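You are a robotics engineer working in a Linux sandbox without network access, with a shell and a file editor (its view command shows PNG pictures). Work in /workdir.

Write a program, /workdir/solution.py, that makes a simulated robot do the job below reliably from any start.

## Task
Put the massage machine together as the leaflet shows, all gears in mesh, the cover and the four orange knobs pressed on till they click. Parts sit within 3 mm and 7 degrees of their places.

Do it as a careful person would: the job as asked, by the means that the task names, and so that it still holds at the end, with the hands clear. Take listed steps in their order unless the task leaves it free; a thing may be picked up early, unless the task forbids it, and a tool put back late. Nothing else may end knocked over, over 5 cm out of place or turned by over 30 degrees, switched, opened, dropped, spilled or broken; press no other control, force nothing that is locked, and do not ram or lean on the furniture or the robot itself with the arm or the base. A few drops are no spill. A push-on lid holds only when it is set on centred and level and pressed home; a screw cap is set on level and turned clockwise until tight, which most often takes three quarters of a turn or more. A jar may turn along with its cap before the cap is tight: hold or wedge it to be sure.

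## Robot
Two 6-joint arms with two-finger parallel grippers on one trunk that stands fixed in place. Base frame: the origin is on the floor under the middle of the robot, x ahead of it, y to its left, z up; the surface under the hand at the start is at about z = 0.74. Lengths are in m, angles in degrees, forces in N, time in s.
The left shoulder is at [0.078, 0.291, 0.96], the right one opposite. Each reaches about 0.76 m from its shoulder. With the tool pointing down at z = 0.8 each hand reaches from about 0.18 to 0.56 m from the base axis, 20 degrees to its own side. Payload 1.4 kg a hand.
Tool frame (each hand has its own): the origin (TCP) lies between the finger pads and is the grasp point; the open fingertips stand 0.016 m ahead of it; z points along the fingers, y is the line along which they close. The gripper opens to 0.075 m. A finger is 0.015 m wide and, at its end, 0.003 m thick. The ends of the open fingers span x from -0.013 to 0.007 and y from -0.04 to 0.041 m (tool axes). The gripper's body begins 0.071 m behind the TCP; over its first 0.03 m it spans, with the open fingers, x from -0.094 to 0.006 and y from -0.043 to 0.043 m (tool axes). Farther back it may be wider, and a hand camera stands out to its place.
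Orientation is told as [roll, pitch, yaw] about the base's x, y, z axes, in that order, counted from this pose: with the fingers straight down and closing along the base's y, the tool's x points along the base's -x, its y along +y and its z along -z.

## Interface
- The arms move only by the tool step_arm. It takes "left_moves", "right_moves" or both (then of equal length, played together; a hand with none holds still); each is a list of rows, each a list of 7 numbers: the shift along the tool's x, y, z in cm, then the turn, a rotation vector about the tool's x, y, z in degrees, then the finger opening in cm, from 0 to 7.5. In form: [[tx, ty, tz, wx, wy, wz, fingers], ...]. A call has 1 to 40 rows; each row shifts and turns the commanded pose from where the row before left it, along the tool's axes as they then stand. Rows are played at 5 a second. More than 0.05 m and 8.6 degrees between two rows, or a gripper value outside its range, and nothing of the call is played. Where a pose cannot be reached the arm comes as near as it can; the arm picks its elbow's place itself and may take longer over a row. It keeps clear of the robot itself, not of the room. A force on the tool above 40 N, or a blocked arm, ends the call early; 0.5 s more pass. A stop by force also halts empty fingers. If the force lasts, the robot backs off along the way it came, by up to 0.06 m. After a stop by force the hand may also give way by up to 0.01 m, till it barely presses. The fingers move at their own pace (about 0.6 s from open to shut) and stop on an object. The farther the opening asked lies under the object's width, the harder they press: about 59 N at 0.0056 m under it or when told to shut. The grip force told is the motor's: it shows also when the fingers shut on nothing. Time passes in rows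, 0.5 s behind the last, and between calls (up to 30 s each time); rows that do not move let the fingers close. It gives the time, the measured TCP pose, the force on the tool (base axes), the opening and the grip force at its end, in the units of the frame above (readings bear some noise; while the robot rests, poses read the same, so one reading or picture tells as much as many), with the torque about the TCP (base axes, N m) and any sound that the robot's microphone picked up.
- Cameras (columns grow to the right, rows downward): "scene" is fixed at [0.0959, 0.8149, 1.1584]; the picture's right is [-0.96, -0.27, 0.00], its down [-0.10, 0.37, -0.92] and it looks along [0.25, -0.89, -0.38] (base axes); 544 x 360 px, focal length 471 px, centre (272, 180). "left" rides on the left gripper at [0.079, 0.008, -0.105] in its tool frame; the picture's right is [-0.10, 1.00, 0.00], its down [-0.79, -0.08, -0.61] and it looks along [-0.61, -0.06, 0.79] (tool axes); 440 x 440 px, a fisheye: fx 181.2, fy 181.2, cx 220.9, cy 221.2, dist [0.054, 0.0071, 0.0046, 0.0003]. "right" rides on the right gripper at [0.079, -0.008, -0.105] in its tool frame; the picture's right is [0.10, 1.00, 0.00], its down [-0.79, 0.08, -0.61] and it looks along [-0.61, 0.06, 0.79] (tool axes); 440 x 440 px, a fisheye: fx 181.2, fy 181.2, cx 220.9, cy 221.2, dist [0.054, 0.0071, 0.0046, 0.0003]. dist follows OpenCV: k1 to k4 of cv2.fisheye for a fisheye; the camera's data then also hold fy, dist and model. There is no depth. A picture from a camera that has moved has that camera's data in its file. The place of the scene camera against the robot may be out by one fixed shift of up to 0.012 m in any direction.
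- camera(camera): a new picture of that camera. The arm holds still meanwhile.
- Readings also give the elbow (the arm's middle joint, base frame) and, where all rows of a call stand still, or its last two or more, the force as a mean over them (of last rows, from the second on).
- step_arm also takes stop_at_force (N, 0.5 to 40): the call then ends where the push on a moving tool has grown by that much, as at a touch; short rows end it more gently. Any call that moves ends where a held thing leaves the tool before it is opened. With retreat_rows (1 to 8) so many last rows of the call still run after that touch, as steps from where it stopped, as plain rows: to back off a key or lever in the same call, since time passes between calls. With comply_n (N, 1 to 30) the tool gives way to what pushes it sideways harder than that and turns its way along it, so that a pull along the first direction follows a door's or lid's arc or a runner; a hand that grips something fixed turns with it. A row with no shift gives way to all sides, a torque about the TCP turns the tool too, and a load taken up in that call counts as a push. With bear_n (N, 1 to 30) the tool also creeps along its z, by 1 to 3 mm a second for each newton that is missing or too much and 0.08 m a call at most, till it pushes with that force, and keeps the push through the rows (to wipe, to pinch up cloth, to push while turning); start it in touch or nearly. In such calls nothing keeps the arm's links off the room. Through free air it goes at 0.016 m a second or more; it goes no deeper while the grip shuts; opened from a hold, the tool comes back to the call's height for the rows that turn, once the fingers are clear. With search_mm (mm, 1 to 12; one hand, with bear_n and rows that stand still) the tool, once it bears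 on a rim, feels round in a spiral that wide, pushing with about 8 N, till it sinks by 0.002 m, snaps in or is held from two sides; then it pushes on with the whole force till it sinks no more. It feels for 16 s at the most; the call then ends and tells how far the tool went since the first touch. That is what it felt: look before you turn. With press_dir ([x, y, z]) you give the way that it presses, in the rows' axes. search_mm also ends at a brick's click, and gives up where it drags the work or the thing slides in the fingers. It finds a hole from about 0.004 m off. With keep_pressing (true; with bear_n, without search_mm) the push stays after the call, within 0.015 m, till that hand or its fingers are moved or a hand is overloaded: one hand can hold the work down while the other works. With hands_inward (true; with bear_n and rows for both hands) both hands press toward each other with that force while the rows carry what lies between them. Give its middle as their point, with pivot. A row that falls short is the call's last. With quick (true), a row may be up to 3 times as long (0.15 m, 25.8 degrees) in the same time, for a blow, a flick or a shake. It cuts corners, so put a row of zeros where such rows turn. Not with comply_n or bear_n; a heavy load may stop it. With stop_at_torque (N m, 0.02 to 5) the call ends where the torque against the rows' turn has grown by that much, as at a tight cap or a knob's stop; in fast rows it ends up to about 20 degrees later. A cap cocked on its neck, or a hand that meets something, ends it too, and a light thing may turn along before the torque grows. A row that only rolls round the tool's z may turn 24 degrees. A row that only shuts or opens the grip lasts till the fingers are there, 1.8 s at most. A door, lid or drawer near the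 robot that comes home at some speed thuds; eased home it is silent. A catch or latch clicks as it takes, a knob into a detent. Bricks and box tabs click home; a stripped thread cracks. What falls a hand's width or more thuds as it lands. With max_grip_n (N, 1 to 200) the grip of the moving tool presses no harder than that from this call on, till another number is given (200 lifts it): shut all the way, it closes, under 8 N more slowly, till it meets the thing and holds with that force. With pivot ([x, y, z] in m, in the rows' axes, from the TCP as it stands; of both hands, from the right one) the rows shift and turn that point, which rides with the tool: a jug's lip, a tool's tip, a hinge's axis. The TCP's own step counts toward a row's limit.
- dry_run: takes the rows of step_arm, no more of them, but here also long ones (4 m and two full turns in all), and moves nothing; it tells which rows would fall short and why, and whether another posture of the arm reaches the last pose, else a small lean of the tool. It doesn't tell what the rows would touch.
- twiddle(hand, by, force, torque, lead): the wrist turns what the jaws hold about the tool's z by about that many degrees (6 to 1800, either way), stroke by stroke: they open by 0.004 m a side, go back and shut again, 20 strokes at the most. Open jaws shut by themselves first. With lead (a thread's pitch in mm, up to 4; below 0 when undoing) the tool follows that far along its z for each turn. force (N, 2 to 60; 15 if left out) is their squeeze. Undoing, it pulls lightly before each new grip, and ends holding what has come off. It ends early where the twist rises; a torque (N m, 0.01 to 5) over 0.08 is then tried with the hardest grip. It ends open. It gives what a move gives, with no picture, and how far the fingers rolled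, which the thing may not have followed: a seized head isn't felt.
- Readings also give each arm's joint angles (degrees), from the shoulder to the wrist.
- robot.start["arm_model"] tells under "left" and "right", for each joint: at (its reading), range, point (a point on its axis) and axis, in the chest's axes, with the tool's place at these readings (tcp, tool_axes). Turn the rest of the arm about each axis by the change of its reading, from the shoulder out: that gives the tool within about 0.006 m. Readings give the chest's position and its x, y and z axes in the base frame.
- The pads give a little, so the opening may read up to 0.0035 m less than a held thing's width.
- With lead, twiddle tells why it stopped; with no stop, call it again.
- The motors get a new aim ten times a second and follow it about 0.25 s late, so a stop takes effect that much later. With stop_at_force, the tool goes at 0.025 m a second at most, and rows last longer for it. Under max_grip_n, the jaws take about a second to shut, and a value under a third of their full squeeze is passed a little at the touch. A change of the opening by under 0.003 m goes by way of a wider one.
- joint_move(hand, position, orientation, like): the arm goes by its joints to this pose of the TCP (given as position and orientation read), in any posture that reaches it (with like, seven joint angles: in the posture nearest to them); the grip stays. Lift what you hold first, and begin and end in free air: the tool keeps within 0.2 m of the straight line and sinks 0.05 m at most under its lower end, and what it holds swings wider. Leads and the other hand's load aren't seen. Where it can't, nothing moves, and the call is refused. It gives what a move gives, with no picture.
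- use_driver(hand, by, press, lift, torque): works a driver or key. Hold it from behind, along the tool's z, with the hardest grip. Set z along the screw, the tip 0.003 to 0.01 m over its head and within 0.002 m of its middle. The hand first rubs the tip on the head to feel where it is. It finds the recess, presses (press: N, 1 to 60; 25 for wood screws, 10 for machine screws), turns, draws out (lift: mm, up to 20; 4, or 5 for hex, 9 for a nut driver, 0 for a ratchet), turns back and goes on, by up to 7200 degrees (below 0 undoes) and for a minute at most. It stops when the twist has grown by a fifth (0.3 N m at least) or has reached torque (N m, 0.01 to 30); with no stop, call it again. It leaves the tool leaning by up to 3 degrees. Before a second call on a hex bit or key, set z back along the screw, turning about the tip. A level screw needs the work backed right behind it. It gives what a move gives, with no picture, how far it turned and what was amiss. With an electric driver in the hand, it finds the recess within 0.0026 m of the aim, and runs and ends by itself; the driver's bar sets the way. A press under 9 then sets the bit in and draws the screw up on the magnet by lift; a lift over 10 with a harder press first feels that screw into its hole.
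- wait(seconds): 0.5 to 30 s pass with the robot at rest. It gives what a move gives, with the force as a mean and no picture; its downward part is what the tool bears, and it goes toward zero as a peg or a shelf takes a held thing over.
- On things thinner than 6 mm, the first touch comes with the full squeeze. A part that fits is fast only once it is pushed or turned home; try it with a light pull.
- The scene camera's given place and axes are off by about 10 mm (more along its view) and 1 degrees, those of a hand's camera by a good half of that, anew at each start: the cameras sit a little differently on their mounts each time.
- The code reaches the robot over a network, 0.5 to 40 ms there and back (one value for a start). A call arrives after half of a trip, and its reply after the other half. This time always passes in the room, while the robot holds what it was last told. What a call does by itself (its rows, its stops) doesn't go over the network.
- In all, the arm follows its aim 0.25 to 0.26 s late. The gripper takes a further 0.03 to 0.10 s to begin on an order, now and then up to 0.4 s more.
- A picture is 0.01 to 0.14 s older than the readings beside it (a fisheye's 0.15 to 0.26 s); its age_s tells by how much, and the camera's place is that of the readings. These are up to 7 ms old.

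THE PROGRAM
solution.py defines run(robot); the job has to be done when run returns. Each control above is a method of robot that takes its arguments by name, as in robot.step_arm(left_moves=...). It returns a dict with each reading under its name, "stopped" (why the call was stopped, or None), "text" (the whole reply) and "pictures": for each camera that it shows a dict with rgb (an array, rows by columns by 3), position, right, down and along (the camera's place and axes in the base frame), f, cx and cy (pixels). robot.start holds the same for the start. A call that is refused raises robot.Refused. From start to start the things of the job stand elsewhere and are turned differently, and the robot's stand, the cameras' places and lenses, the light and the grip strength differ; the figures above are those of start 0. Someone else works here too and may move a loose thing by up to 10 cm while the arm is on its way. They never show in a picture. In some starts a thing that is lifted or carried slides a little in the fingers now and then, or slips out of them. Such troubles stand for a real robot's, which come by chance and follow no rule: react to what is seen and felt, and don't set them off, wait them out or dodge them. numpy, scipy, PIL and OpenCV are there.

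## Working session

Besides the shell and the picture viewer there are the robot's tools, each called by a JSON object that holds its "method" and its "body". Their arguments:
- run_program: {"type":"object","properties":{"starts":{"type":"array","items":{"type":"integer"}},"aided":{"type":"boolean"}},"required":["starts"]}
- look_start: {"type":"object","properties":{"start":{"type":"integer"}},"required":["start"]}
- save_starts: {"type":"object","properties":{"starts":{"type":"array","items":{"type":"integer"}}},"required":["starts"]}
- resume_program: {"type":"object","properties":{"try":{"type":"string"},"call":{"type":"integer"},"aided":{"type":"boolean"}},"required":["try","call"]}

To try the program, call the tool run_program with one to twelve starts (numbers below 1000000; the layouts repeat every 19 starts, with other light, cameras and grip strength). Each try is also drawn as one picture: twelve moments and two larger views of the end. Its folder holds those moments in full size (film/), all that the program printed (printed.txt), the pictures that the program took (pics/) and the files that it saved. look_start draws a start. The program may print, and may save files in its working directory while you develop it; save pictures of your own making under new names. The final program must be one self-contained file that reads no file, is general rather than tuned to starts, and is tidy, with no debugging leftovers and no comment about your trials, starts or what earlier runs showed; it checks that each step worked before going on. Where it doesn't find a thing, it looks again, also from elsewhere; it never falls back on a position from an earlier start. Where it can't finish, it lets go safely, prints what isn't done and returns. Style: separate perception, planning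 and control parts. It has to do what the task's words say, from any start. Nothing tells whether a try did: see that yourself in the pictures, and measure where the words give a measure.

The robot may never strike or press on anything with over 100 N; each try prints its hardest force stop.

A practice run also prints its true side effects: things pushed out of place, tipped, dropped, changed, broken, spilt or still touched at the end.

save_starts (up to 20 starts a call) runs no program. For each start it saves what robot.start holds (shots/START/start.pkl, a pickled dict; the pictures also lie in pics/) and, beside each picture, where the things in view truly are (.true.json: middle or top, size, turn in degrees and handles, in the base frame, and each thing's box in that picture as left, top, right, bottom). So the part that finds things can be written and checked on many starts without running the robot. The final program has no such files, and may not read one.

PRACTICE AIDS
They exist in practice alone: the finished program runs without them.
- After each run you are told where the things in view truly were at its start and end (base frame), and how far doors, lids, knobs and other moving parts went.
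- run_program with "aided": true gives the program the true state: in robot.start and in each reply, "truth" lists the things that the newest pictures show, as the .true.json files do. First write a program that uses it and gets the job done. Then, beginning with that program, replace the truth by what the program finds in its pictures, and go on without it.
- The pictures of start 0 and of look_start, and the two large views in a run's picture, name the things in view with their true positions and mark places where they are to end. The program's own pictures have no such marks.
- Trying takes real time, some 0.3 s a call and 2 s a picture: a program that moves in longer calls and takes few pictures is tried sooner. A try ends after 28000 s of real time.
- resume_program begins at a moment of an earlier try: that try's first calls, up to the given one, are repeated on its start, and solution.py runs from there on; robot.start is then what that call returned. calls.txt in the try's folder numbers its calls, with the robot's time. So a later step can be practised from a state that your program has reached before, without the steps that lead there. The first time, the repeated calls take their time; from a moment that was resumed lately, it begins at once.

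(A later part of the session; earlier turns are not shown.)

{"method": "run_program", "body": {"starts": [217,218,219,220,221,222,223,224,225,226,227,228]}}

```text
start 217: the program ran to its end; ended at 541 s after 377 calls; force stops 0; side effects: none; picture: runs/052_start217/film.png
truly, at the start (base frame, m): machine housing middle [0.311, -0.06, 0.765], turned -90.0 degrees; gear motor middle [0.472, -0.017, 0.76], turned -95.0 degrees; battery pack middle [0.503, -0.251, 0.757], turned 111.0 degrees; idler gear middle [0.443, 0.209, 0.75], turned -81.0 degrees; drive gear middle [0.458, 0.115, 0.761], turned -32.0 degrees; kneading disc middle [0.338, 0.125, 0.751], turned -90.0 degrees; idler gear middle [0.506, -0.322, 0.75], turned 123.0 degrees; drive gear middle [0.466, -0.174, 0.761], turned -91.0 degrees; kneading disc middle [0.227, 0.135, 0.751], turned -102.0 degrees; massage knob middle [0.238, 0.24, 0.753], turned -2.0 degrees; massage knob middle [0.19, -0.021, 0.753], turned 100.0 degrees; massage knob middle [0.281, -0.206, 0.753], turned -147.0 degrees; massage knob middle [0.21, -0.328, 0.753], turned 80.0 degrees; machine cover middle [0.348, -0.371, 0.752], turned 73.0 degrees; machine leaflet middle [0.639, 0.045, 0.873], turned -95.0 degrees
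truly, at the end (base frame, m): machine housing middle [0.31, -0.06, 0.765], turned -89.0 degrees; kneading disc middle [0.309, 0.001, 0.809], turned -88.0 degrees; kneading disc middle [0.31, -0.121, 0.809], turned -174.0 degrees; massage knob middle [0.282, -0.124, 0.819], turned 132.0 degrees; massage knob middle [0.308, 0.029, 0.819], turned -4.0 degrees; massage knob middle [0.31, -0.028, 0.819], turned 17.0 degrees; massage knob middle [0.338, -0.118, 0.819], turned 64.0 degrees; machine cover middle [0.31, -0.06, 0.798], turned 91.0 degrees; green plug middle [0.409, -0.724, 0.748], turned 1.0 degrees; black plug middle [0.493, -0.726, 0.748], turned 1.0 degrees

start 218: the program ran to its end; ended at 794 s after 452 calls; force stops 0; side effects: none; picture: runs/052_start218/film.png
truly, at the start (base frame, m): machine housing middle [0.508, -0.111, 0.765], turned -88.0 degrees; gear motor middle [0.363, 0.058, 0.76], turned 20.0 degrees; battery pack middle [0.694, -0.258, 0.757], turned 179.0 degrees; idler gear middle [0.446, 0.069, 0.75], turned 137.0 degrees; drive gear middle [0.653, 0.149, 0.761], turned -177.0 degrees; kneading disc middle [0.657, 0.01, 0.751], turned -82.0 degrees; idler gear middle [0.708, -0.386, 0.75], turned 59.0 degrees; drive gear middle [0.662, -0.116, 0.761], turned -20.0 degrees; kneading disc middle [0.418, 0.21, 0.751], turned 115.0 degrees; massage knob middle [0.368, -0.076, 0.753], turned 85.0 degrees; massage knob middle [0.573, 0.176, 0.753], turned -153.0 degrees; massage knob middle [0.377, -0.14, 0.753], turned 106.0 degrees; massage knob middle [0.381, -0.205, 0.753], turned 81.0 degrees; machine cover middle [0.511, -0.377, 0.752], turned -14.0 degrees
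truly, at the end (base frame, m): machine housing middle [0.508, -0.111, 0.765], turned -88.0 degrees; kneading disc middle [0.51, -0.171, 0.809], turned -168.0 degrees; kneading disc middle [0.505, -0.051, 0.809], turned 93.0 degrees; massage knob middle [0.507, -0.079, 0.819], turned 164.0 degrees; massage knob middle [0.538, -0.165, 0.819], turned -165.0 degrees; massage knob middle [0.482, -0.177, 0.819], turned 125.0 degrees; massage knob middle [0.504, -0.022, 0.819], turned 157.0 degrees; machine cover middle [0.508, -0.111, 0.798], turned -88.0 degrees

start 219: the program ran to its end; ended at 517 s after 362 calls; force stops 0; side effects: none; picture: runs/052_start219/film.png
truly, at the start (base frame, m): machine housing middle [0.411, -0.01, 0.765], turned -90.0 degrees; gear motor middle [0.553, 0.003, 0.76], turned -104.0 degrees; battery pack middle [0.541, -0.241, 0.757], turned -22.0 degrees; idler gear middle [0.434, 0.274, 0.75], turned 170.0 degrees; drive gear middle [0.591, 0.273, 0.761], turned 75.0 degrees; kneading disc middle [0.431, 0.179, 0.751], turned -94.0 degrees; idler gear middle [0.49, -0.171, 0.75], turned 59.0 degrees; drive gear middle [0.596, -0.086, 0.761], turned -72.0 degrees; kneading disc middle [0.312, 0.213, 0.751], turned -172.0 degrees; massage knob middle [0.593, 0.197, 0.753], turned 128.0 degrees; massage knob middle [0.296, 0.06, 0.753], turned 34.0 degrees; massage knob middle [0.292, -0.043, 0.753], turned 85.0 degrees; massage knob middle [0.281, -0.118, 0.753], turned 74.0 degrees; machine cover middle [0.348, -0.296, 0.752], turned 174.0 degrees
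truly, at the end (base frame, m): machine housing middle [0.411, -0.01, 0.765], turned -90.0 degrees; kneading disc middle [0.411, -0.07, 0.809], turned -171.0 degrees; kneading disc middle [0.411, 0.05, 0.809], turned -87.0 degrees; massage knob middle [0.383, -0.075, 0.819], turned 128.0 degrees; massage knob middle [0.439, -0.066, 0.819], turned -115.0 degrees; massage knob middle [0.41, 0.078, 0.819], turned 147.0 degrees; massage knob middle [0.413, 0.021, 0.819], turned 148.0 degrees; machine cover middle [0.411, -0.01, 0.798], turned 90.0 degrees; green plug middle [0.509, -0.674, 0.748], turned 1.0 degrees

start 220: the program ran to its end; ended at 563 s after 378 calls; force stops 0; side effects: none; picture: runs/052_start220/film.png
truly, at the start (base frame, m): machine housing middle [0.454, -0.045, 0.765], turned -90.0 degrees; gear motor middle [0.588, -0.023, 0.76], turned -39.0 degrees; battery pack middle [0.723, -0.332, 0.757], turned 137.0 degrees; idler gear middle [0.59, 0.192, 0.75], turned -105.0 degrees; drive gear middle [0.615, 0.108, 0.761], turned -29.0 degrees; kneading disc middle [0.479, 0.175, 0.751], turned -101.0 degrees; idler gear middle [0.619, -0.3, 0.75], turned -91.0 degrees; drive gear middle [0.636, -0.113, 0.761], turned -78.0 degrees; kneading disc middle [0.37, 0.125, 0.751], turned -90.0 degrees; massage knob middle [0.33, 0.018, 0.753], turned 69.0 degrees; massage knob middle [0.317, -0.058, 0.753], turned 122.0 degrees; massage knob middle [0.372, 0.201, 0.753], turned 88.0 degrees; massage knob middle [0.335, -0.13, 0.753], turned 145.0 degrees; machine cover middle [0.46, -0.278, 0.752], turned 9.0 degrees
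truly, at the end (base frame, m): machine housing middle [0.455, -0.045, 0.765], turned -90.0 degrees; kneading disc middle [0.455, -0.106, 0.809], turned -171.0 degrees; kneading disc middle [0.455, 0.014, 0.809], turned -92.0 degrees; massage knob middle [0.427, -0.11, 0.819], turned 86.0 degrees; massage knob middle [0.454, -0.014, 0.819], turned -149.0 degrees; massage knob middle [0.456, 0.043, 0.819], turned -3.0 degrees; massage knob middle [0.483, -0.101, 0.819], turned 160.0 degrees; machine cover middle [0.455, -0.045, 0.798], turned -90.0 degrees

start 221: the program ran to its end; ended at 1171 s after 735 calls; force stops 0; side effects: none; picture: runs/052_start221/film.png
truly, at the start (base frame, m): machine housing middle [0.367, -0.024, 0.765], turned -94.0 degrees; gear motor middle [0.553, 0.021, 0.76], turned 173.0 degrees; battery pack middle [0.495, -0.13, 0.757], turned -163.0 degrees; idler gear middle [0.551, 0.106, 0.75], turned 120.0 degrees; drive gear middle [0.488, 0.291, 0.761], turned -159.0 degrees; kneading disc middle [0.383, 0.175, 0.751], turned -95.0 degrees; idler gear middle [0.491, -0.198, 0.75], turned 143.0 degrees; drive gear middle [0.644, -0.268, 0.761], turned -59.0 degrees; kneading disc middle [0.251, 0.182, 0.751], turned -92.0 degrees; massage knob middle [0.394, 0.26, 0.753], turned 55.0 degrees; massage knob middle [0.525, 0.171, 0.753], turned -96.0 degrees; massage knob middle [0.222, -0.021, 0.753], turned 101.0 degrees; massage knob middle [0.224, -0.178, 0.753], turned 31.0 degrees; machine cover middle [0.347, -0.289, 0.752], turned 92.0 degrees; machine leaflet middle [0.697, 0.015, 0.873], turned -91.0 degrees
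truly, at the end (base frame, m): machine housing middle [0.367, -0.024, 0.765], turned -94.0 degrees; gear motor middle [0.553, 0.021, 0.76], turned 173.0 degrees; battery pack middle [0.535, -0.058, 0.757], turned -154.0 degrees; idler gear middle [0.551, 0.106, 0.75], turned 120.0 degrees; drive gear middle [0.488, 0.291, 0.761], turned -159.0 degrees; kneading disc middle [0.383, 0.175, 0.751], turned -95.0 degrees; idler gear middle [0.491, -0.198, 0.75], turned 143.0 degrees; drive gear middle [0.644, -0.268, 0.761], turned -59.0 degrees; kneading disc middle [0.251, 0.182, 0.751], turned -92.0 degrees; massage knob middle [0.394, 0.26, 0.753], turned 55.0 degrees; massage knob middle [0.525, 0.171, 0.753], turned -96.0 degrees; massage knob middle [0.222, -0.021, 0.753], turned 101.0 degrees; massage knob middle [0.224, -0.178, 0.753], turned 31.0 degrees; machine cover middle [0.347, -0.289, 0.752], turned 92.0 degrees; green plug middle [0.459, -0.674, 0.748], turned 1.0 degrees; black plug middle [0.543, -0.676, 0.748], turned 1.0 degrees
Trying again, because the battery is not between the fingers.
Trying again, because the battery does not go in.
Trying again, because the battery does not go in.
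Trying again, because the battery does not go in.
Trying again, because the battery does not go in.
Trying again, because the battery does not go in.
Trying again, because the battery does not go in.
Trying again, because the battery was not gripped.
Stopped, because the left hand was stopped: out of reach. Not done: battery, motor, idler, idler, drive gear, drive gear, cover, disc, disc, knob, knob, knob, knob.

start 222: the program ran to its end; ended at 542 s after 364 calls; force stops 0; side effects: none; picture: runs/052_start222/film.png
truly, at the start (base frame, m): machine housing middle [0.361, -0.01, 0.765], turned -90.0 degrees; gear motor middle [0.545, 0.192, 0.76], turned 43.0 degrees; battery pack middle [0.495, -0.338, 0.757], turned -88.0 degrees; idler gear middle [0.498, -0.071, 0.75], turned 83.0 degrees; drive gear middle [0.509, 0.093, 0.761], turned -95.0 degrees; kneading disc middle [0.42, 0.329, 0.751], turned 179.0 degrees; idler gear middle [0.596, -0.289, 0.75], turned 113.0 degrees; drive gear middle [0.508, -0.163, 0.761], turned -35.0 degrees; kneading disc middle [0.257, 0.177, 0.751], turned -89.0 degrees; massage knob middle [0.339, 0.301, 0.753], turned -147.0 degrees; massage knob middle [0.381, 0.15, 0.753], turned -13.0 degrees; massage knob middle [0.227, -0.018, 0.753], turned -35.0 degrees; massage knob middle [0.248, -0.086, 0.753], turned 96.0 degrees; machine cover middle [0.324, -0.217, 0.752], turned -2.0 degrees; machine leaflet middle [0.697, 0.056, 0.873], turned -89.0 degrees
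truly, at the end (base frame, m): machine housing middle [0.361, -0.01, 0.765], turned -90.0 degrees; kneading disc middle [0.361, -0.07, 0.809], turned -171.0 degrees; kneading disc middle [0.361, 0.05, 0.809], turned -91.0 degrees; massage knob middle [0.361, 0.021, 0.819], turned 136.0 degrees; massage knob middle [0.362, 0.078, 0.819], turned -166.0 degrees; massage knob middle [0.389, -0.065, 0.819], turned -110.0 degrees; massage knob middle [0.333, -0.075, 0.819], turned -99.0 degrees; machine cover middle [0.361, -0.01, 0.798], turned -90.0 degrees; green plug middle [0.459, -0.674, 0.748], turned 1.0 degrees; black plug middle [0.543, -0.676, 0.748], turned 1.0 degrees

start 223: the program ran to its end; ended at 474 s after 339 calls; force stops 0; side effects: none; picture: runs/052_start223/film.png
truly, at the start (base frame, m): machine housing middle [0.405, 0.078, 0.765], turned -90.0 degrees; gear motor middle [0.518, 0.092, 0.76], turned -108.0 degrees; battery pack middle [0.574, -0.128, 0.757], turned 83.0 degrees; idler gear middle [0.585, 0.072, 0.75], turned -58.0 degrees; drive gear middle [0.578, 0.201, 0.761], turned -91.0 degrees; kneading disc middle [0.484, 0.303, 0.751], turned -178.0 degrees; idler gear middle [0.629, -0.219, 0.75], turned -59.0 degrees; drive gear middle [0.564, -0.019, 0.761], turned 174.0 degrees; kneading disc middle [0.407, 0.439, 0.751], turned 173.0 degrees; massage knob middle [0.333, 0.321, 0.753], turned 57.0 degrees; massage knob middle [0.277, 0.204, 0.753], turned -166.0 degrees; massage knob middle [0.28, 0.113, 0.753], turned 117.0 degrees; massage knob middle [0.276, 0.028, 0.753], turned 103.0 degrees; machine cover middle [0.37, -0.147, 0.752], turned -3.0 degrees; green plug middle [0.509, -0.574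, 0.748], turned 1.0 degrees; black plug middle [0.593, -0.576, 0.748], turned 1.0 degrees
truly, at the end (base frame, m): machine housing middle [0.405, 0.078, 0.765], turned -90.0 degrees; kneading disc middle [0.405, 0.018, 0.809], turned -171.0 degrees; kneading disc middle [0.406, 0.139, 0.809], turned 88.0 degrees; massage knob middle [0.405, 0.111, 0.819], turned -22.0 degrees; massage knob middle [0.407, 0.168, 0.819], turned 56.0 degrees; massage knob middle [0.377, 0.013, 0.819], turned -105.0 degrees; massage knob middle [0.433, 0.023, 0.819], turned -121.0 degrees; machine cover middle [0.405, 0.078, 0.798], turned 90.0 degrees; green plug middle [0.509, -0.574, 0.748], turned 1.0 degrees; black plug middle [0.593, -0.576, 0.748], turned 1.0 degrees

start 224: the program ran to its end; ended at 539 s after 353 calls; force stops 0; side effects: none; picture: runs/052_start224/film.png
truly, at the start (base frame, m): machine housing middle [0.461, -0.06, 0.765], turned -90.0 degrees; gear motor middle [0.591, -0.043, 0.76], turned 170.0 degrees; battery pack middle [0.58, -0.231, 0.757], turned -159.0 degrees; idler gear middle [0.519, 0.119, 0.75], turned 52.0 degrees; drive gear middle [0.636, 0.246, 0.761], turned -31.0 degrees; kneading disc middle [0.485, 0.243, 0.751], turned -52.0 degrees; idler gear middle [0.654, -0.216, 0.75], turned 161.0 degrees; drive gear middle [0.594, -0.141, 0.761], turned -89.0 degrees; kneading disc middle [0.355, 0.207, 0.751], turned 82.0 degrees; massage knob middle [0.32, 0.095, 0.753], turned -126.0 degrees; massage knob middle [0.429, 0.099, 0.753], turned -145.0 degrees; massage knob middle [0.339, 0.0, 0.753], turned 105.0 degrees; massage knob middle [0.329, -0.091, 0.753], turned 88.0 degrees; machine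 cover middle [0.415, -0.318, 0.752], turned 101.0 degrees
truly, at the end (base frame, m): machine housing middle [0.461, -0.06, 0.765], turned -90.0 degrees; kneading disc middle [0.461, 0.0, 0.809], turned 91.0 degrees; kneading disc middle [0.461, -0.12, 0.809], turned 8.0 degrees; massage knob middle [0.462, -0.029, 0.819], turned -35.0 degrees; massage knob middle [0.489, -0.116, 0.819], turned 155.0 degrees; massage knob middle [0.432, -0.125, 0.819], turned -32.0 degrees; massage knob middle [0.461, 0.028, 0.819], turned -3.0 degrees; machine cover middle [0.461, -0.06, 0.798], turned 90.0 degrees

start 225: the program ran to its end; ended at 558 s after 370 calls; force stops 0; side effects: none; picture: runs/052_start225/film.png
truly, at the start (base frame, m): machine housing middle [0.411, 0.04, 0.765], turned -90.0 degrees; gear motor middle [0.536, 0.139, 0.76], turned 176.0 degrees; battery pack middle [0.541, -0.297, 0.757], turned -73.0 degrees; idler gear middle [0.494, 0.375, 0.75], turned -165.0 degrees; drive gear middle [0.56, -0.045, 0.761], turned 42.0 degrees; kneading disc middle [0.441, 0.261, 0.751], turned -94.0 degrees; idler gear middle [0.607, -0.179, 0.75], turned 37.0 degrees; drive gear middle [0.702, -0.226, 0.761], turned -135.0 degrees; kneading disc middle [0.32, 0.28, 0.751], turned 32.0 degrees; massage knob middle [0.286, 0.14, 0.753], turned 94.0 degrees; massage knob middle [0.276, 0.076, 0.753], turned -10.0 degrees; massage knob middle [0.285, 0.006, 0.753], turned 101.0 degrees; massage knob middle [0.29, -0.046, 0.753], turned 109.0 degrees; machine cover middle [0.384, -0.173, 0.752], turned -2.0 degrees; green plug middle [0.509, -0.624, 0.748], turned 1.0 degrees; black plug middle [0.593, -0.626, 0.748], turned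 1.0 degrees
truly, at the end (base frame, m): machine housing middle [0.411, 0.04, 0.765], turned -90.0 degrees; kneading disc middle [0.411, -0.02, 0.809], turned 8.0 degrees; kneading disc middle [0.411, 0.101, 0.809], turned 89.0 degrees; massage knob middle [0.41, 0.072, 0.819], turned 140.0 degrees; massage knob middle [0.411, 0.129, 0.819], turned -12.0 degrees; massage knob middle [0.44, -0.017, 0.819], turned -167.0 degrees; massage knob middle [0.383, -0.024, 0.819], turned -27.0 degrees; machine cover middle [0.411, 0.04, 0.798], turned -90.0 degrees; green plug middle [0.509, -0.624, 0.748], turned 1.0 degrees; black plug middle [0.593, -0.626, 0.748], turned 1.0 degrees
Trying again, because the knob is not between the fingers.

start 226: the program ran to its end; ended at 638 s after 410 calls; force stops 0; side effects: none; picture: runs/052_start226/film.png
truly, at the start (base frame, m): machine housing middle [0.468, -0.119, 0.765], turned -89.0 degrees; gear motor middle [0.614, 0.069, 0.76], turned -159.0 degrees; battery pack middle [0.638, -0.268, 0.757], turned -31.0 degrees; idler gear middle [0.55, 0.148, 0.75], turned 29.0 degrees; drive gear middle [0.62, -0.014, 0.761], turned 122.0 degrees; kneading disc middle [0.443, 0.213, 0.751], turned 3.0 degrees; idler gear middle [0.621, -0.399, 0.75], turned -90.0 degrees; drive gear middle [0.614, -0.108, 0.761], turned -90.0 degrees; kneading disc middle [0.38, 0.092, 0.751], turned 163.0 degrees; massage knob middle [0.517, 0.063, 0.753], turned -44.0 degrees; massage knob middle [0.341, -0.01, 0.753], turned -43.0 degrees; massage knob middle [0.328, -0.089, 0.753], turned 74.0 degrees; massage knob middle [0.325, -0.144, 0.753], turned 86.0 degrees; machine cover middle [0.44, -0.336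, 0.752], turned 6.0 degrees
truly, at the end (base frame, m): machine housing middle [0.468, -0.119, 0.765], turned -89.0 degrees; kneading disc middle [0.469, -0.179, 0.809], turned 12.0 degrees; kneading disc middle [0.467, -0.059, 0.809], turned -89.0 degrees; massage knob middle [0.497, -0.173, 0.819], turned -42.0 degrees; massage knob middle [0.441, -0.185, 0.819], turned -143.0 degrees; massage knob middle [0.468, -0.087, 0.819], turned 92.0 degrees; massage knob middle [0.466, -0.03, 0.819], turned 164.0 degrees; machine cover middle [0.468, -0.119, 0.798], turned -89.0 degrees

start 227: the program ran to its end; ended at 537 s after 369 calls; force stops 0; side effects: none; picture: runs/052_start227/film.png
truly, at the start (base frame, m): machine housing middle [0.314, -0.068, 0.765], turned 93.0 degrees; gear motor middle [0.486, -0.006, 0.76], turned -153.0 degrees; battery pack middle [0.488, -0.242, 0.757], turned -84.0 degrees; idler gear middle [0.467, 0.266, 0.75], turned -20.0 degrees; drive gear middle [0.46, 0.139, 0.761], turned 100.0 degrees; kneading disc middle [0.271, 0.134, 0.751], turned 72.0 degrees; idler gear middle [0.477, -0.311, 0.75], turned 46.0 degrees; drive gear middle [0.458, -0.114, 0.761], turned -69.0 degrees; kneading disc middle [0.221, 0.312, 0.751], turned 76.0 degrees; massage knob middle [0.378, 0.257, 0.753], turned 94.0 degrees; massage knob middle [0.174, -0.057, 0.753], turned 94.0 degrees; massage knob middle [0.183, -0.191, 0.753], turned -65.0 degrees; massage knob middle [0.369, 0.113, 0.753], turned 171.0 degrees; machine cover middle [0.298, -0.329, 0.752], turned -5.0 degrees; green plug middle [0.409, -0.674, 0.748], turned 1.0 degrees; black plug middle [0.493, -0.676, 0.748], turned 1.0 degrees
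truly, at the end (base frame, m): machine housing middle [0.314, -0.068, 0.765], turned 93.0 degrees; kneading disc middle [0.316, -0.129, 0.809], turned 93.0 degrees; kneading disc middle [0.311, -0.008, 0.809], turned 7.0 degrees; massage knob middle [0.282, -0.011, 0.819], turned -55.0 degrees; massage knob middle [0.318, -0.157, 0.819], turned -168.0 degrees; massage knob middle [0.339, -0.005, 0.819], turned -65.0 degrees; massage knob middle [0.315, -0.101, 0.819], turned 83.0 degrees; machine cover middle [0.314, -0.068, 0.798], turned -88.0 degrees; green plug middle [0.409, -0.674, 0.748], turned 1.0 degrees; black plug middle [0.493, -0.676, 0.748], turned 1.0 degrees

start 228: the program ran to its end; ended at 583 s after 395 calls; force stops 0; side effects: none; picture: runs/052_start228/film.png
truly, at the start (base frame, m): machine housing middle [0.361, 0.04, 0.765], turned -90.0 degrees; gear motor middle [0.522, -0.121, 0.76], turned 42.0 degrees; battery pack middle [0.498, -0.191, 0.757], turned 132.0 degrees; idler gear middle [0.561, 0.234, 0.75], turned -72.0 degrees; drive gear middle [0.439, 0.347, 0.761], turned -103.0 degrees; kneading disc middle [0.424, 0.213, 0.751], turned -93.0 degrees; drive gear middle [0.517, 0.023, 0.761], turned -70.0 degrees; kneading disc middle [0.294, 0.31, 0.751], turned 76.0 degrees; massage knob middle [0.233, 0.223, 0.753], turned 96.0 degrees; massage knob middle [0.247, 0.153, 0.753], turned 87.0 degrees; massage knob middle [0.216, -0.078, 0.753], turned 108.0 degrees; massage knob middle [0.428, -0.14, 0.753], turned 3.0 degrees; machine cover middle [0.303, -0.236, 0.752], turned 100.0 degrees; green plug middle [0.459, -0.624, 0.748], turned 1.0 degrees; black plug middle [0.543, -0.626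, 0.748], turned 1.0 degrees
truly, at the end (base frame, m): machine housing middle [0.361, 0.04, 0.765], turned -90.0 degrees; kneading disc middle [0.361, 0.1, 0.809], turned -90.0 degrees; kneading disc middle [0.361, -0.021, 0.809], turned 4.0 degrees; massage knob middle [0.361, 0.129, 0.819], turned -70.0 degrees; massage knob middle [0.333, -0.022, 0.819], turned 26.0 degrees; massage knob middle [0.39, -0.019, 0.819], turned 134.0 degrees; massage knob middle [0.361, 0.072, 0.819], turned 93.0 degrees; machine cover middle [0.361, 0.04, 0.798], turned 90.0 degrees; green plug middle [0.459, -0.624, 0.748], turned 1.0 degrees; black plug middle [0.543, -0.626, 0.748], turned 1.0 degrees
```

View /workdir/runs/052_start221/film.png

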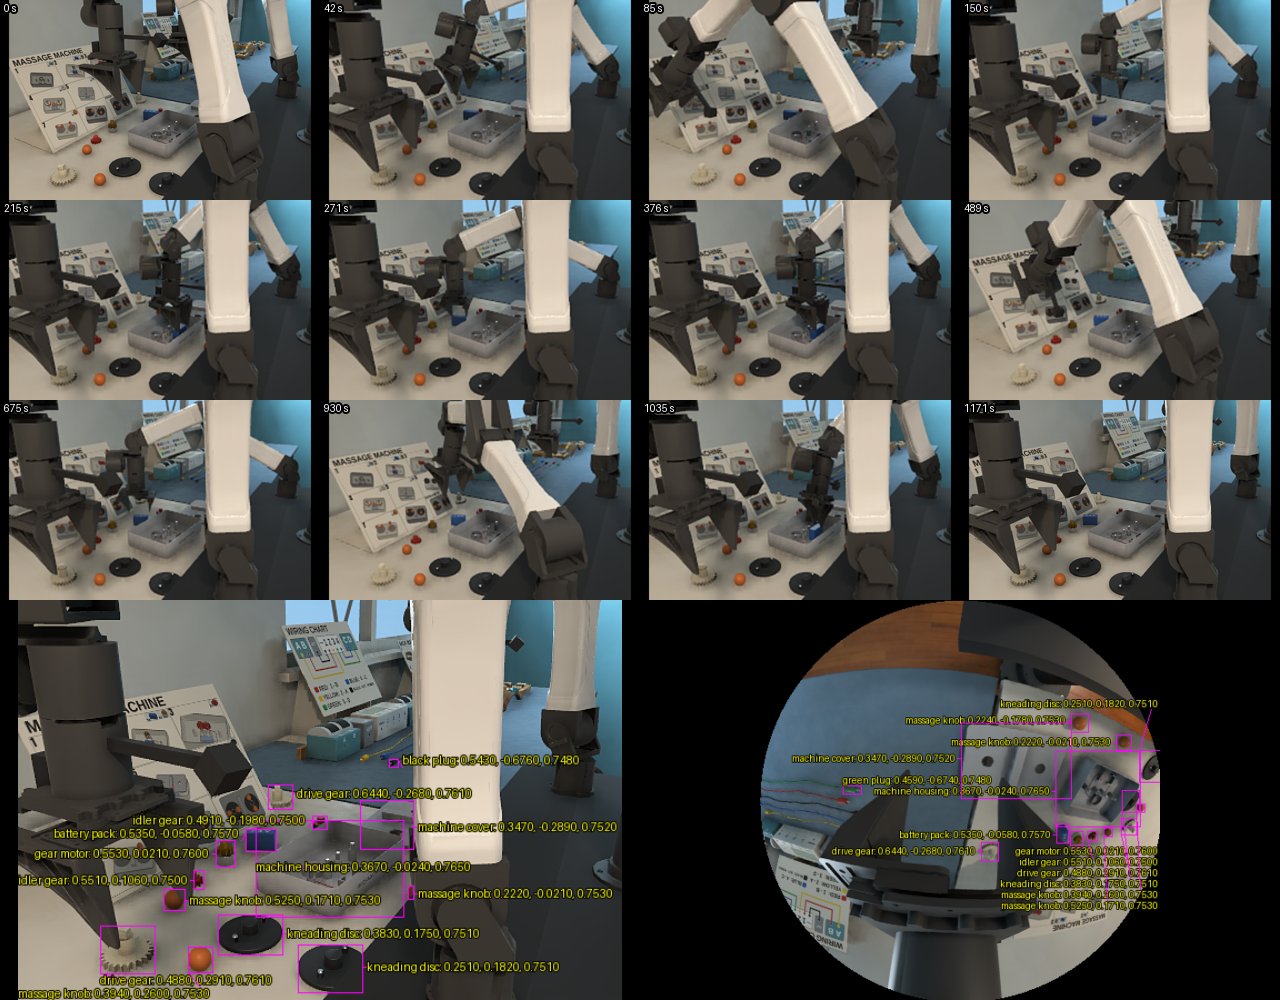

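```bash
cd /workdir && ls src dev | head -80 && wc -l src/*.py && head -c 5000 runs/052_start221/calls.txt && ls runs/052_start221/pics | wc -l
```

```text
dev:
base.py
bias.py
bias2.py
calls.py
cam.py
downstat.py
downtable.py
drop.py
e1.py
e2.py
e3.py
e4.py
e5.py
e6.py
errs.py
harness.py
held.py
heldtest.py
hous.py
inner.py
lags.py
lay.py
lib.py
lib_old.py
mach.py
moved.py
movesim.py
none.py
parts.py
phase.py
plansim.py
plot.py
plot2.py
replay.py
shw.py
slides.py
slides2.py
slidestat.py
slips.py
stock.py
stocktest.py
stray2.py
stray3.py
stray_cases.py
stray_try.py
sum.py
surv.py
trace.py
trk.py
view.py
x1.py
x2.py
x20.py
x21.py
x22.py
x23.py
x24.py
x25.py
x26.py
x27.py
x28.py
x29.py
x3.py
x30.py
x31.py
x4.py
x5.py
x6.py
x7.py
xx.py

src:
00_head.py
10_geometry.py
20_edges.py
25_solids.py
30_shapes.py
35_finding.py
40_calibration.py
    10 src/00_head.py
   153 src/10_geometry.py
   216 src/20_edges.py
   130 src/25_solids.py
   119 src/30_shapes.py
   291 src/35_finding.py
   111 src/40_calibration.py
   295 src/45_scene.py
   393 src/50_planning.py
   228 src/60_control.py
   215 src/64_hands.py
   165 src/67_insertion.py
   160 src/70_job.py
  2486 total
1 0.3 s camera
2 0.9 s camera
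3 5.0 s step_arm
4 8.4 s step_arm
5 8.4 s camera
6 11.8 s step_arm
7 11.8 s camera
8 14.3 s step_arm
9 14.3 s camera
10 16.5 s step_arm
11 16.5 s camera
12 19.9 s step_arm
13 19.9 s camera
14 23.6 s step_arm
15 23.6 s camera
16 28.0 s step_arm
17 31.9 s step_arm
18 31.9 s camera
19 35.1 s step_arm
20 35.1 s camera
21 37.7 s step_arm
22 37.7 s camera
23 40.1 s step_arm
24 40.1 s camera
25 42.3 s step_arm
26 42.3 s camera
27 45.7 s step_arm
28 45.7 s camera
29 66.2 s camera
30 66.2 s camera
31 70.7 s step_arm
32 74.0 s step_arm
33 74.0 s camera
34 77.0 s step_arm
35 77.0 s camera
36 79.3 s step_arm
37 79.3 s camera
38 82.3 s step_arm
39 82.3 s camera
40 85.0 s step_arm
41 85.0 s camera
42 88.0 s step_arm
43 88.0 s camera
44 92.4 s step_arm
45 95.0 s step_arm
46 95.0 s camera
47 97.4 s step_arm
48 97.4 s camera
49 100.2 s step_arm
50 100.2 s camera
51 103.1 s step_arm
52 103.1 s camera
53 106.0 s step_arm
54 106.0 s camera
55 108.7 s step_arm
56 108.7 s camera
57 133.2 s dry_run
58 137.0 s step_arm
59 137.0 s camera
60 137.7 s dry_run
61 139.1 s step_arm
62 139.1 s camera
63 141.0 s step_arm
64 141.0 s camera
65 142.0 s step_arm
66 143.9 s step_arm
67 144.3 s dry_run
68 150.4 s step_arm
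69 150.4 s camera
70 151.2 s dry_run
71 153.7 s step_arm
72 153.7 s camera
73 156.0 s step_arm
74 156.0 s camera
75 157.8 s step_arm
76 159.4 s step_arm
77 159.4 s camera
78 161.6 s step_arm
79 166.6 s step_arm
80 166.6 s camera
81 169.2 s step_arm
82 169.2 s camera
83 171.4 s step_arm
84 172.9 s step_arm
85 174.0 s step_arm
86 174.0 s camera
87 175.2 s step_arm
88 176.3 s step_arm
89 177.4 s step_arm
90 179.6 s step_arm
91 180.3 s joint_move
92 184.8 s step_arm
93 185.5 s joint_move
94 185.5 s camera
95 186.9 s step_arm
96 188.0 s step_arm
97 189.6 s step_arm
98 189.6 s camera
99 190.7 s step_arm
100 191.8 s step_arm
101 193.0 s step_arm
102 195.1 s step_arm
103 195.8 s joint_move
104 200.3 s step_arm
105 201.1 s joint_move
106 201.1 s camera
107 202.5 s step_arm
108 203.6 s step_arm
109 205.1 s step_arm
110 205.1 s camera
111 206.3 s step_arm
112 207.4 s step_arm
113 209.5 s step_arm
114 210.3 s joint_move
115 214.8 s step_arm
116 215.5 s joint_move
117 215.5 s camera
118 216.9 s step_arm
119 218.0 s step_arm
120 219.6 s step_arm
121 219.6 s camera
122 220.7 s step_arm
123 221.8 s step_arm
124 223.0 s step_arm
125 225.1 s step_arm
126 225.8 s joint_move
127 230.3 s step_arm
128 231.1 s joint_move
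129 231.1 s camera
130 232.5 s step_arm
131 233.8 s step_arm
132 235.3 s step_arm
133 235.3 s camera
134 237.5 s step_arm
135 238.2 s joint_move
136 242.8 s step_arm
137 243.5 s joint_move
138 243.5 s camera
139 244.9 s step_arm
140 246.0 s step_arm
141 247.5 s step_arm
142 247.5 s camera
143 248.7 s step_arm
144 249.8 s step_arm
145 251.9 s step_arm
146 252.7 s joint_move
147 257.2 s step_arm
148 257.9 s joint_move
149 257.9 s camera
150 259.3 s step_arm
151 260.9 s step_arm
152 266.3 s step_arm
153 266.3 s camera
154 268.2 s step_arm
155 270.4 s step_arm
156 271.1 s joint_move
157 272.2 s step_arm
158 274.3 s step_arm
159 274.7 s dry_run
160 278.7 s step_arm
161 278.7 s camera
162 279.4 s dry_run
163 283.1 s step_arm
164 283.1 s camera
165 284.1 s dry_run
166 286.0 s step_arm
167 286.0 s camera
168 288.4 s step_arm
169 288.4 s camera
170 289.8 s step_arm
171 291.4 s step_arm
172 291.4 s camera
173 293.6 s step_arm
174 297.0 s step_arm
175 297.0 s camera
176 298.4 s step_arm
177 299.5 s step_arm
178 299.5 s camera
179 300.7 s step_arm
180 301.8 s step_arm
181 303.9 s step_arm
182 304.6 s joint_move
183 309.2 s step_arm
184 309.9 s joint_move
185 309.9 s camera
186 311.3 s step_arm
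187 312.4 s step_arm
188 313.9 s step_arm
189 313.9 s camera
190 315.1 s step_arm
191 317.2 s step_arm
192 318.0 s joint_move
193 322.5 s step_arm
194 323.2 s joint_move
195 323.2 s camera
196 324.6 s step_arm
197 325.7 s step_arm
198 327.2 s step_arm
199 327.2 s camera
200 328.4 s step_arm
201 330.5 s step_arm
202 331.3 s joint_move
203 335.8 s step_arm
204 336.5 s joint_move
205 336.5 s camera
206 337.9 s step_arm
207 339.0 s step_arm
208 340.6 s step_arm
209 340.6 s camera
210 341.7 s step_arm
211 342.9 s step_arm
212 345.0 s step_arm
213 345.7 s joint_move
214 350.2 s step_arm
215 351.0 s joint_move
216 351.0 s camera
217 352.4 s step_arm
218 353.7 s step_arm
219 355.2 s step_arm
220 355.2 s camera
221 356.5 s step_arm
222 358.6 s step_arm
223 359.3 s joint_move
224 363.9 s step_arm
225 364.6 s joint_move
226 364.6 s camera
227 366.0 s step_arm
228 367.3 s step_arm
229 368.8 s step_arm
230 368.8 s camera
231 371.0 s step_arm
232 371.7 s joint_move
233 376.2 s step_arm
234 377.0 s joint_move
235 377.0 s camera
236 378.4 s step_arm
237 379.9 s step_arm
238 383.7 s step_arm
239 383.7 s camera
240 385.3 s step_arm
241 387.4 s step_arm
242 388.1 s joint_move
243 389.3 s step_arm
244 391.4 s step_arm
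245 391.4 s camera
246 391.4 s camera
247 395.9 s step_arm
248 400.0 s step_arm
249 400.0 s camera
250 403.4 s step_arm
251 403.4 392
```

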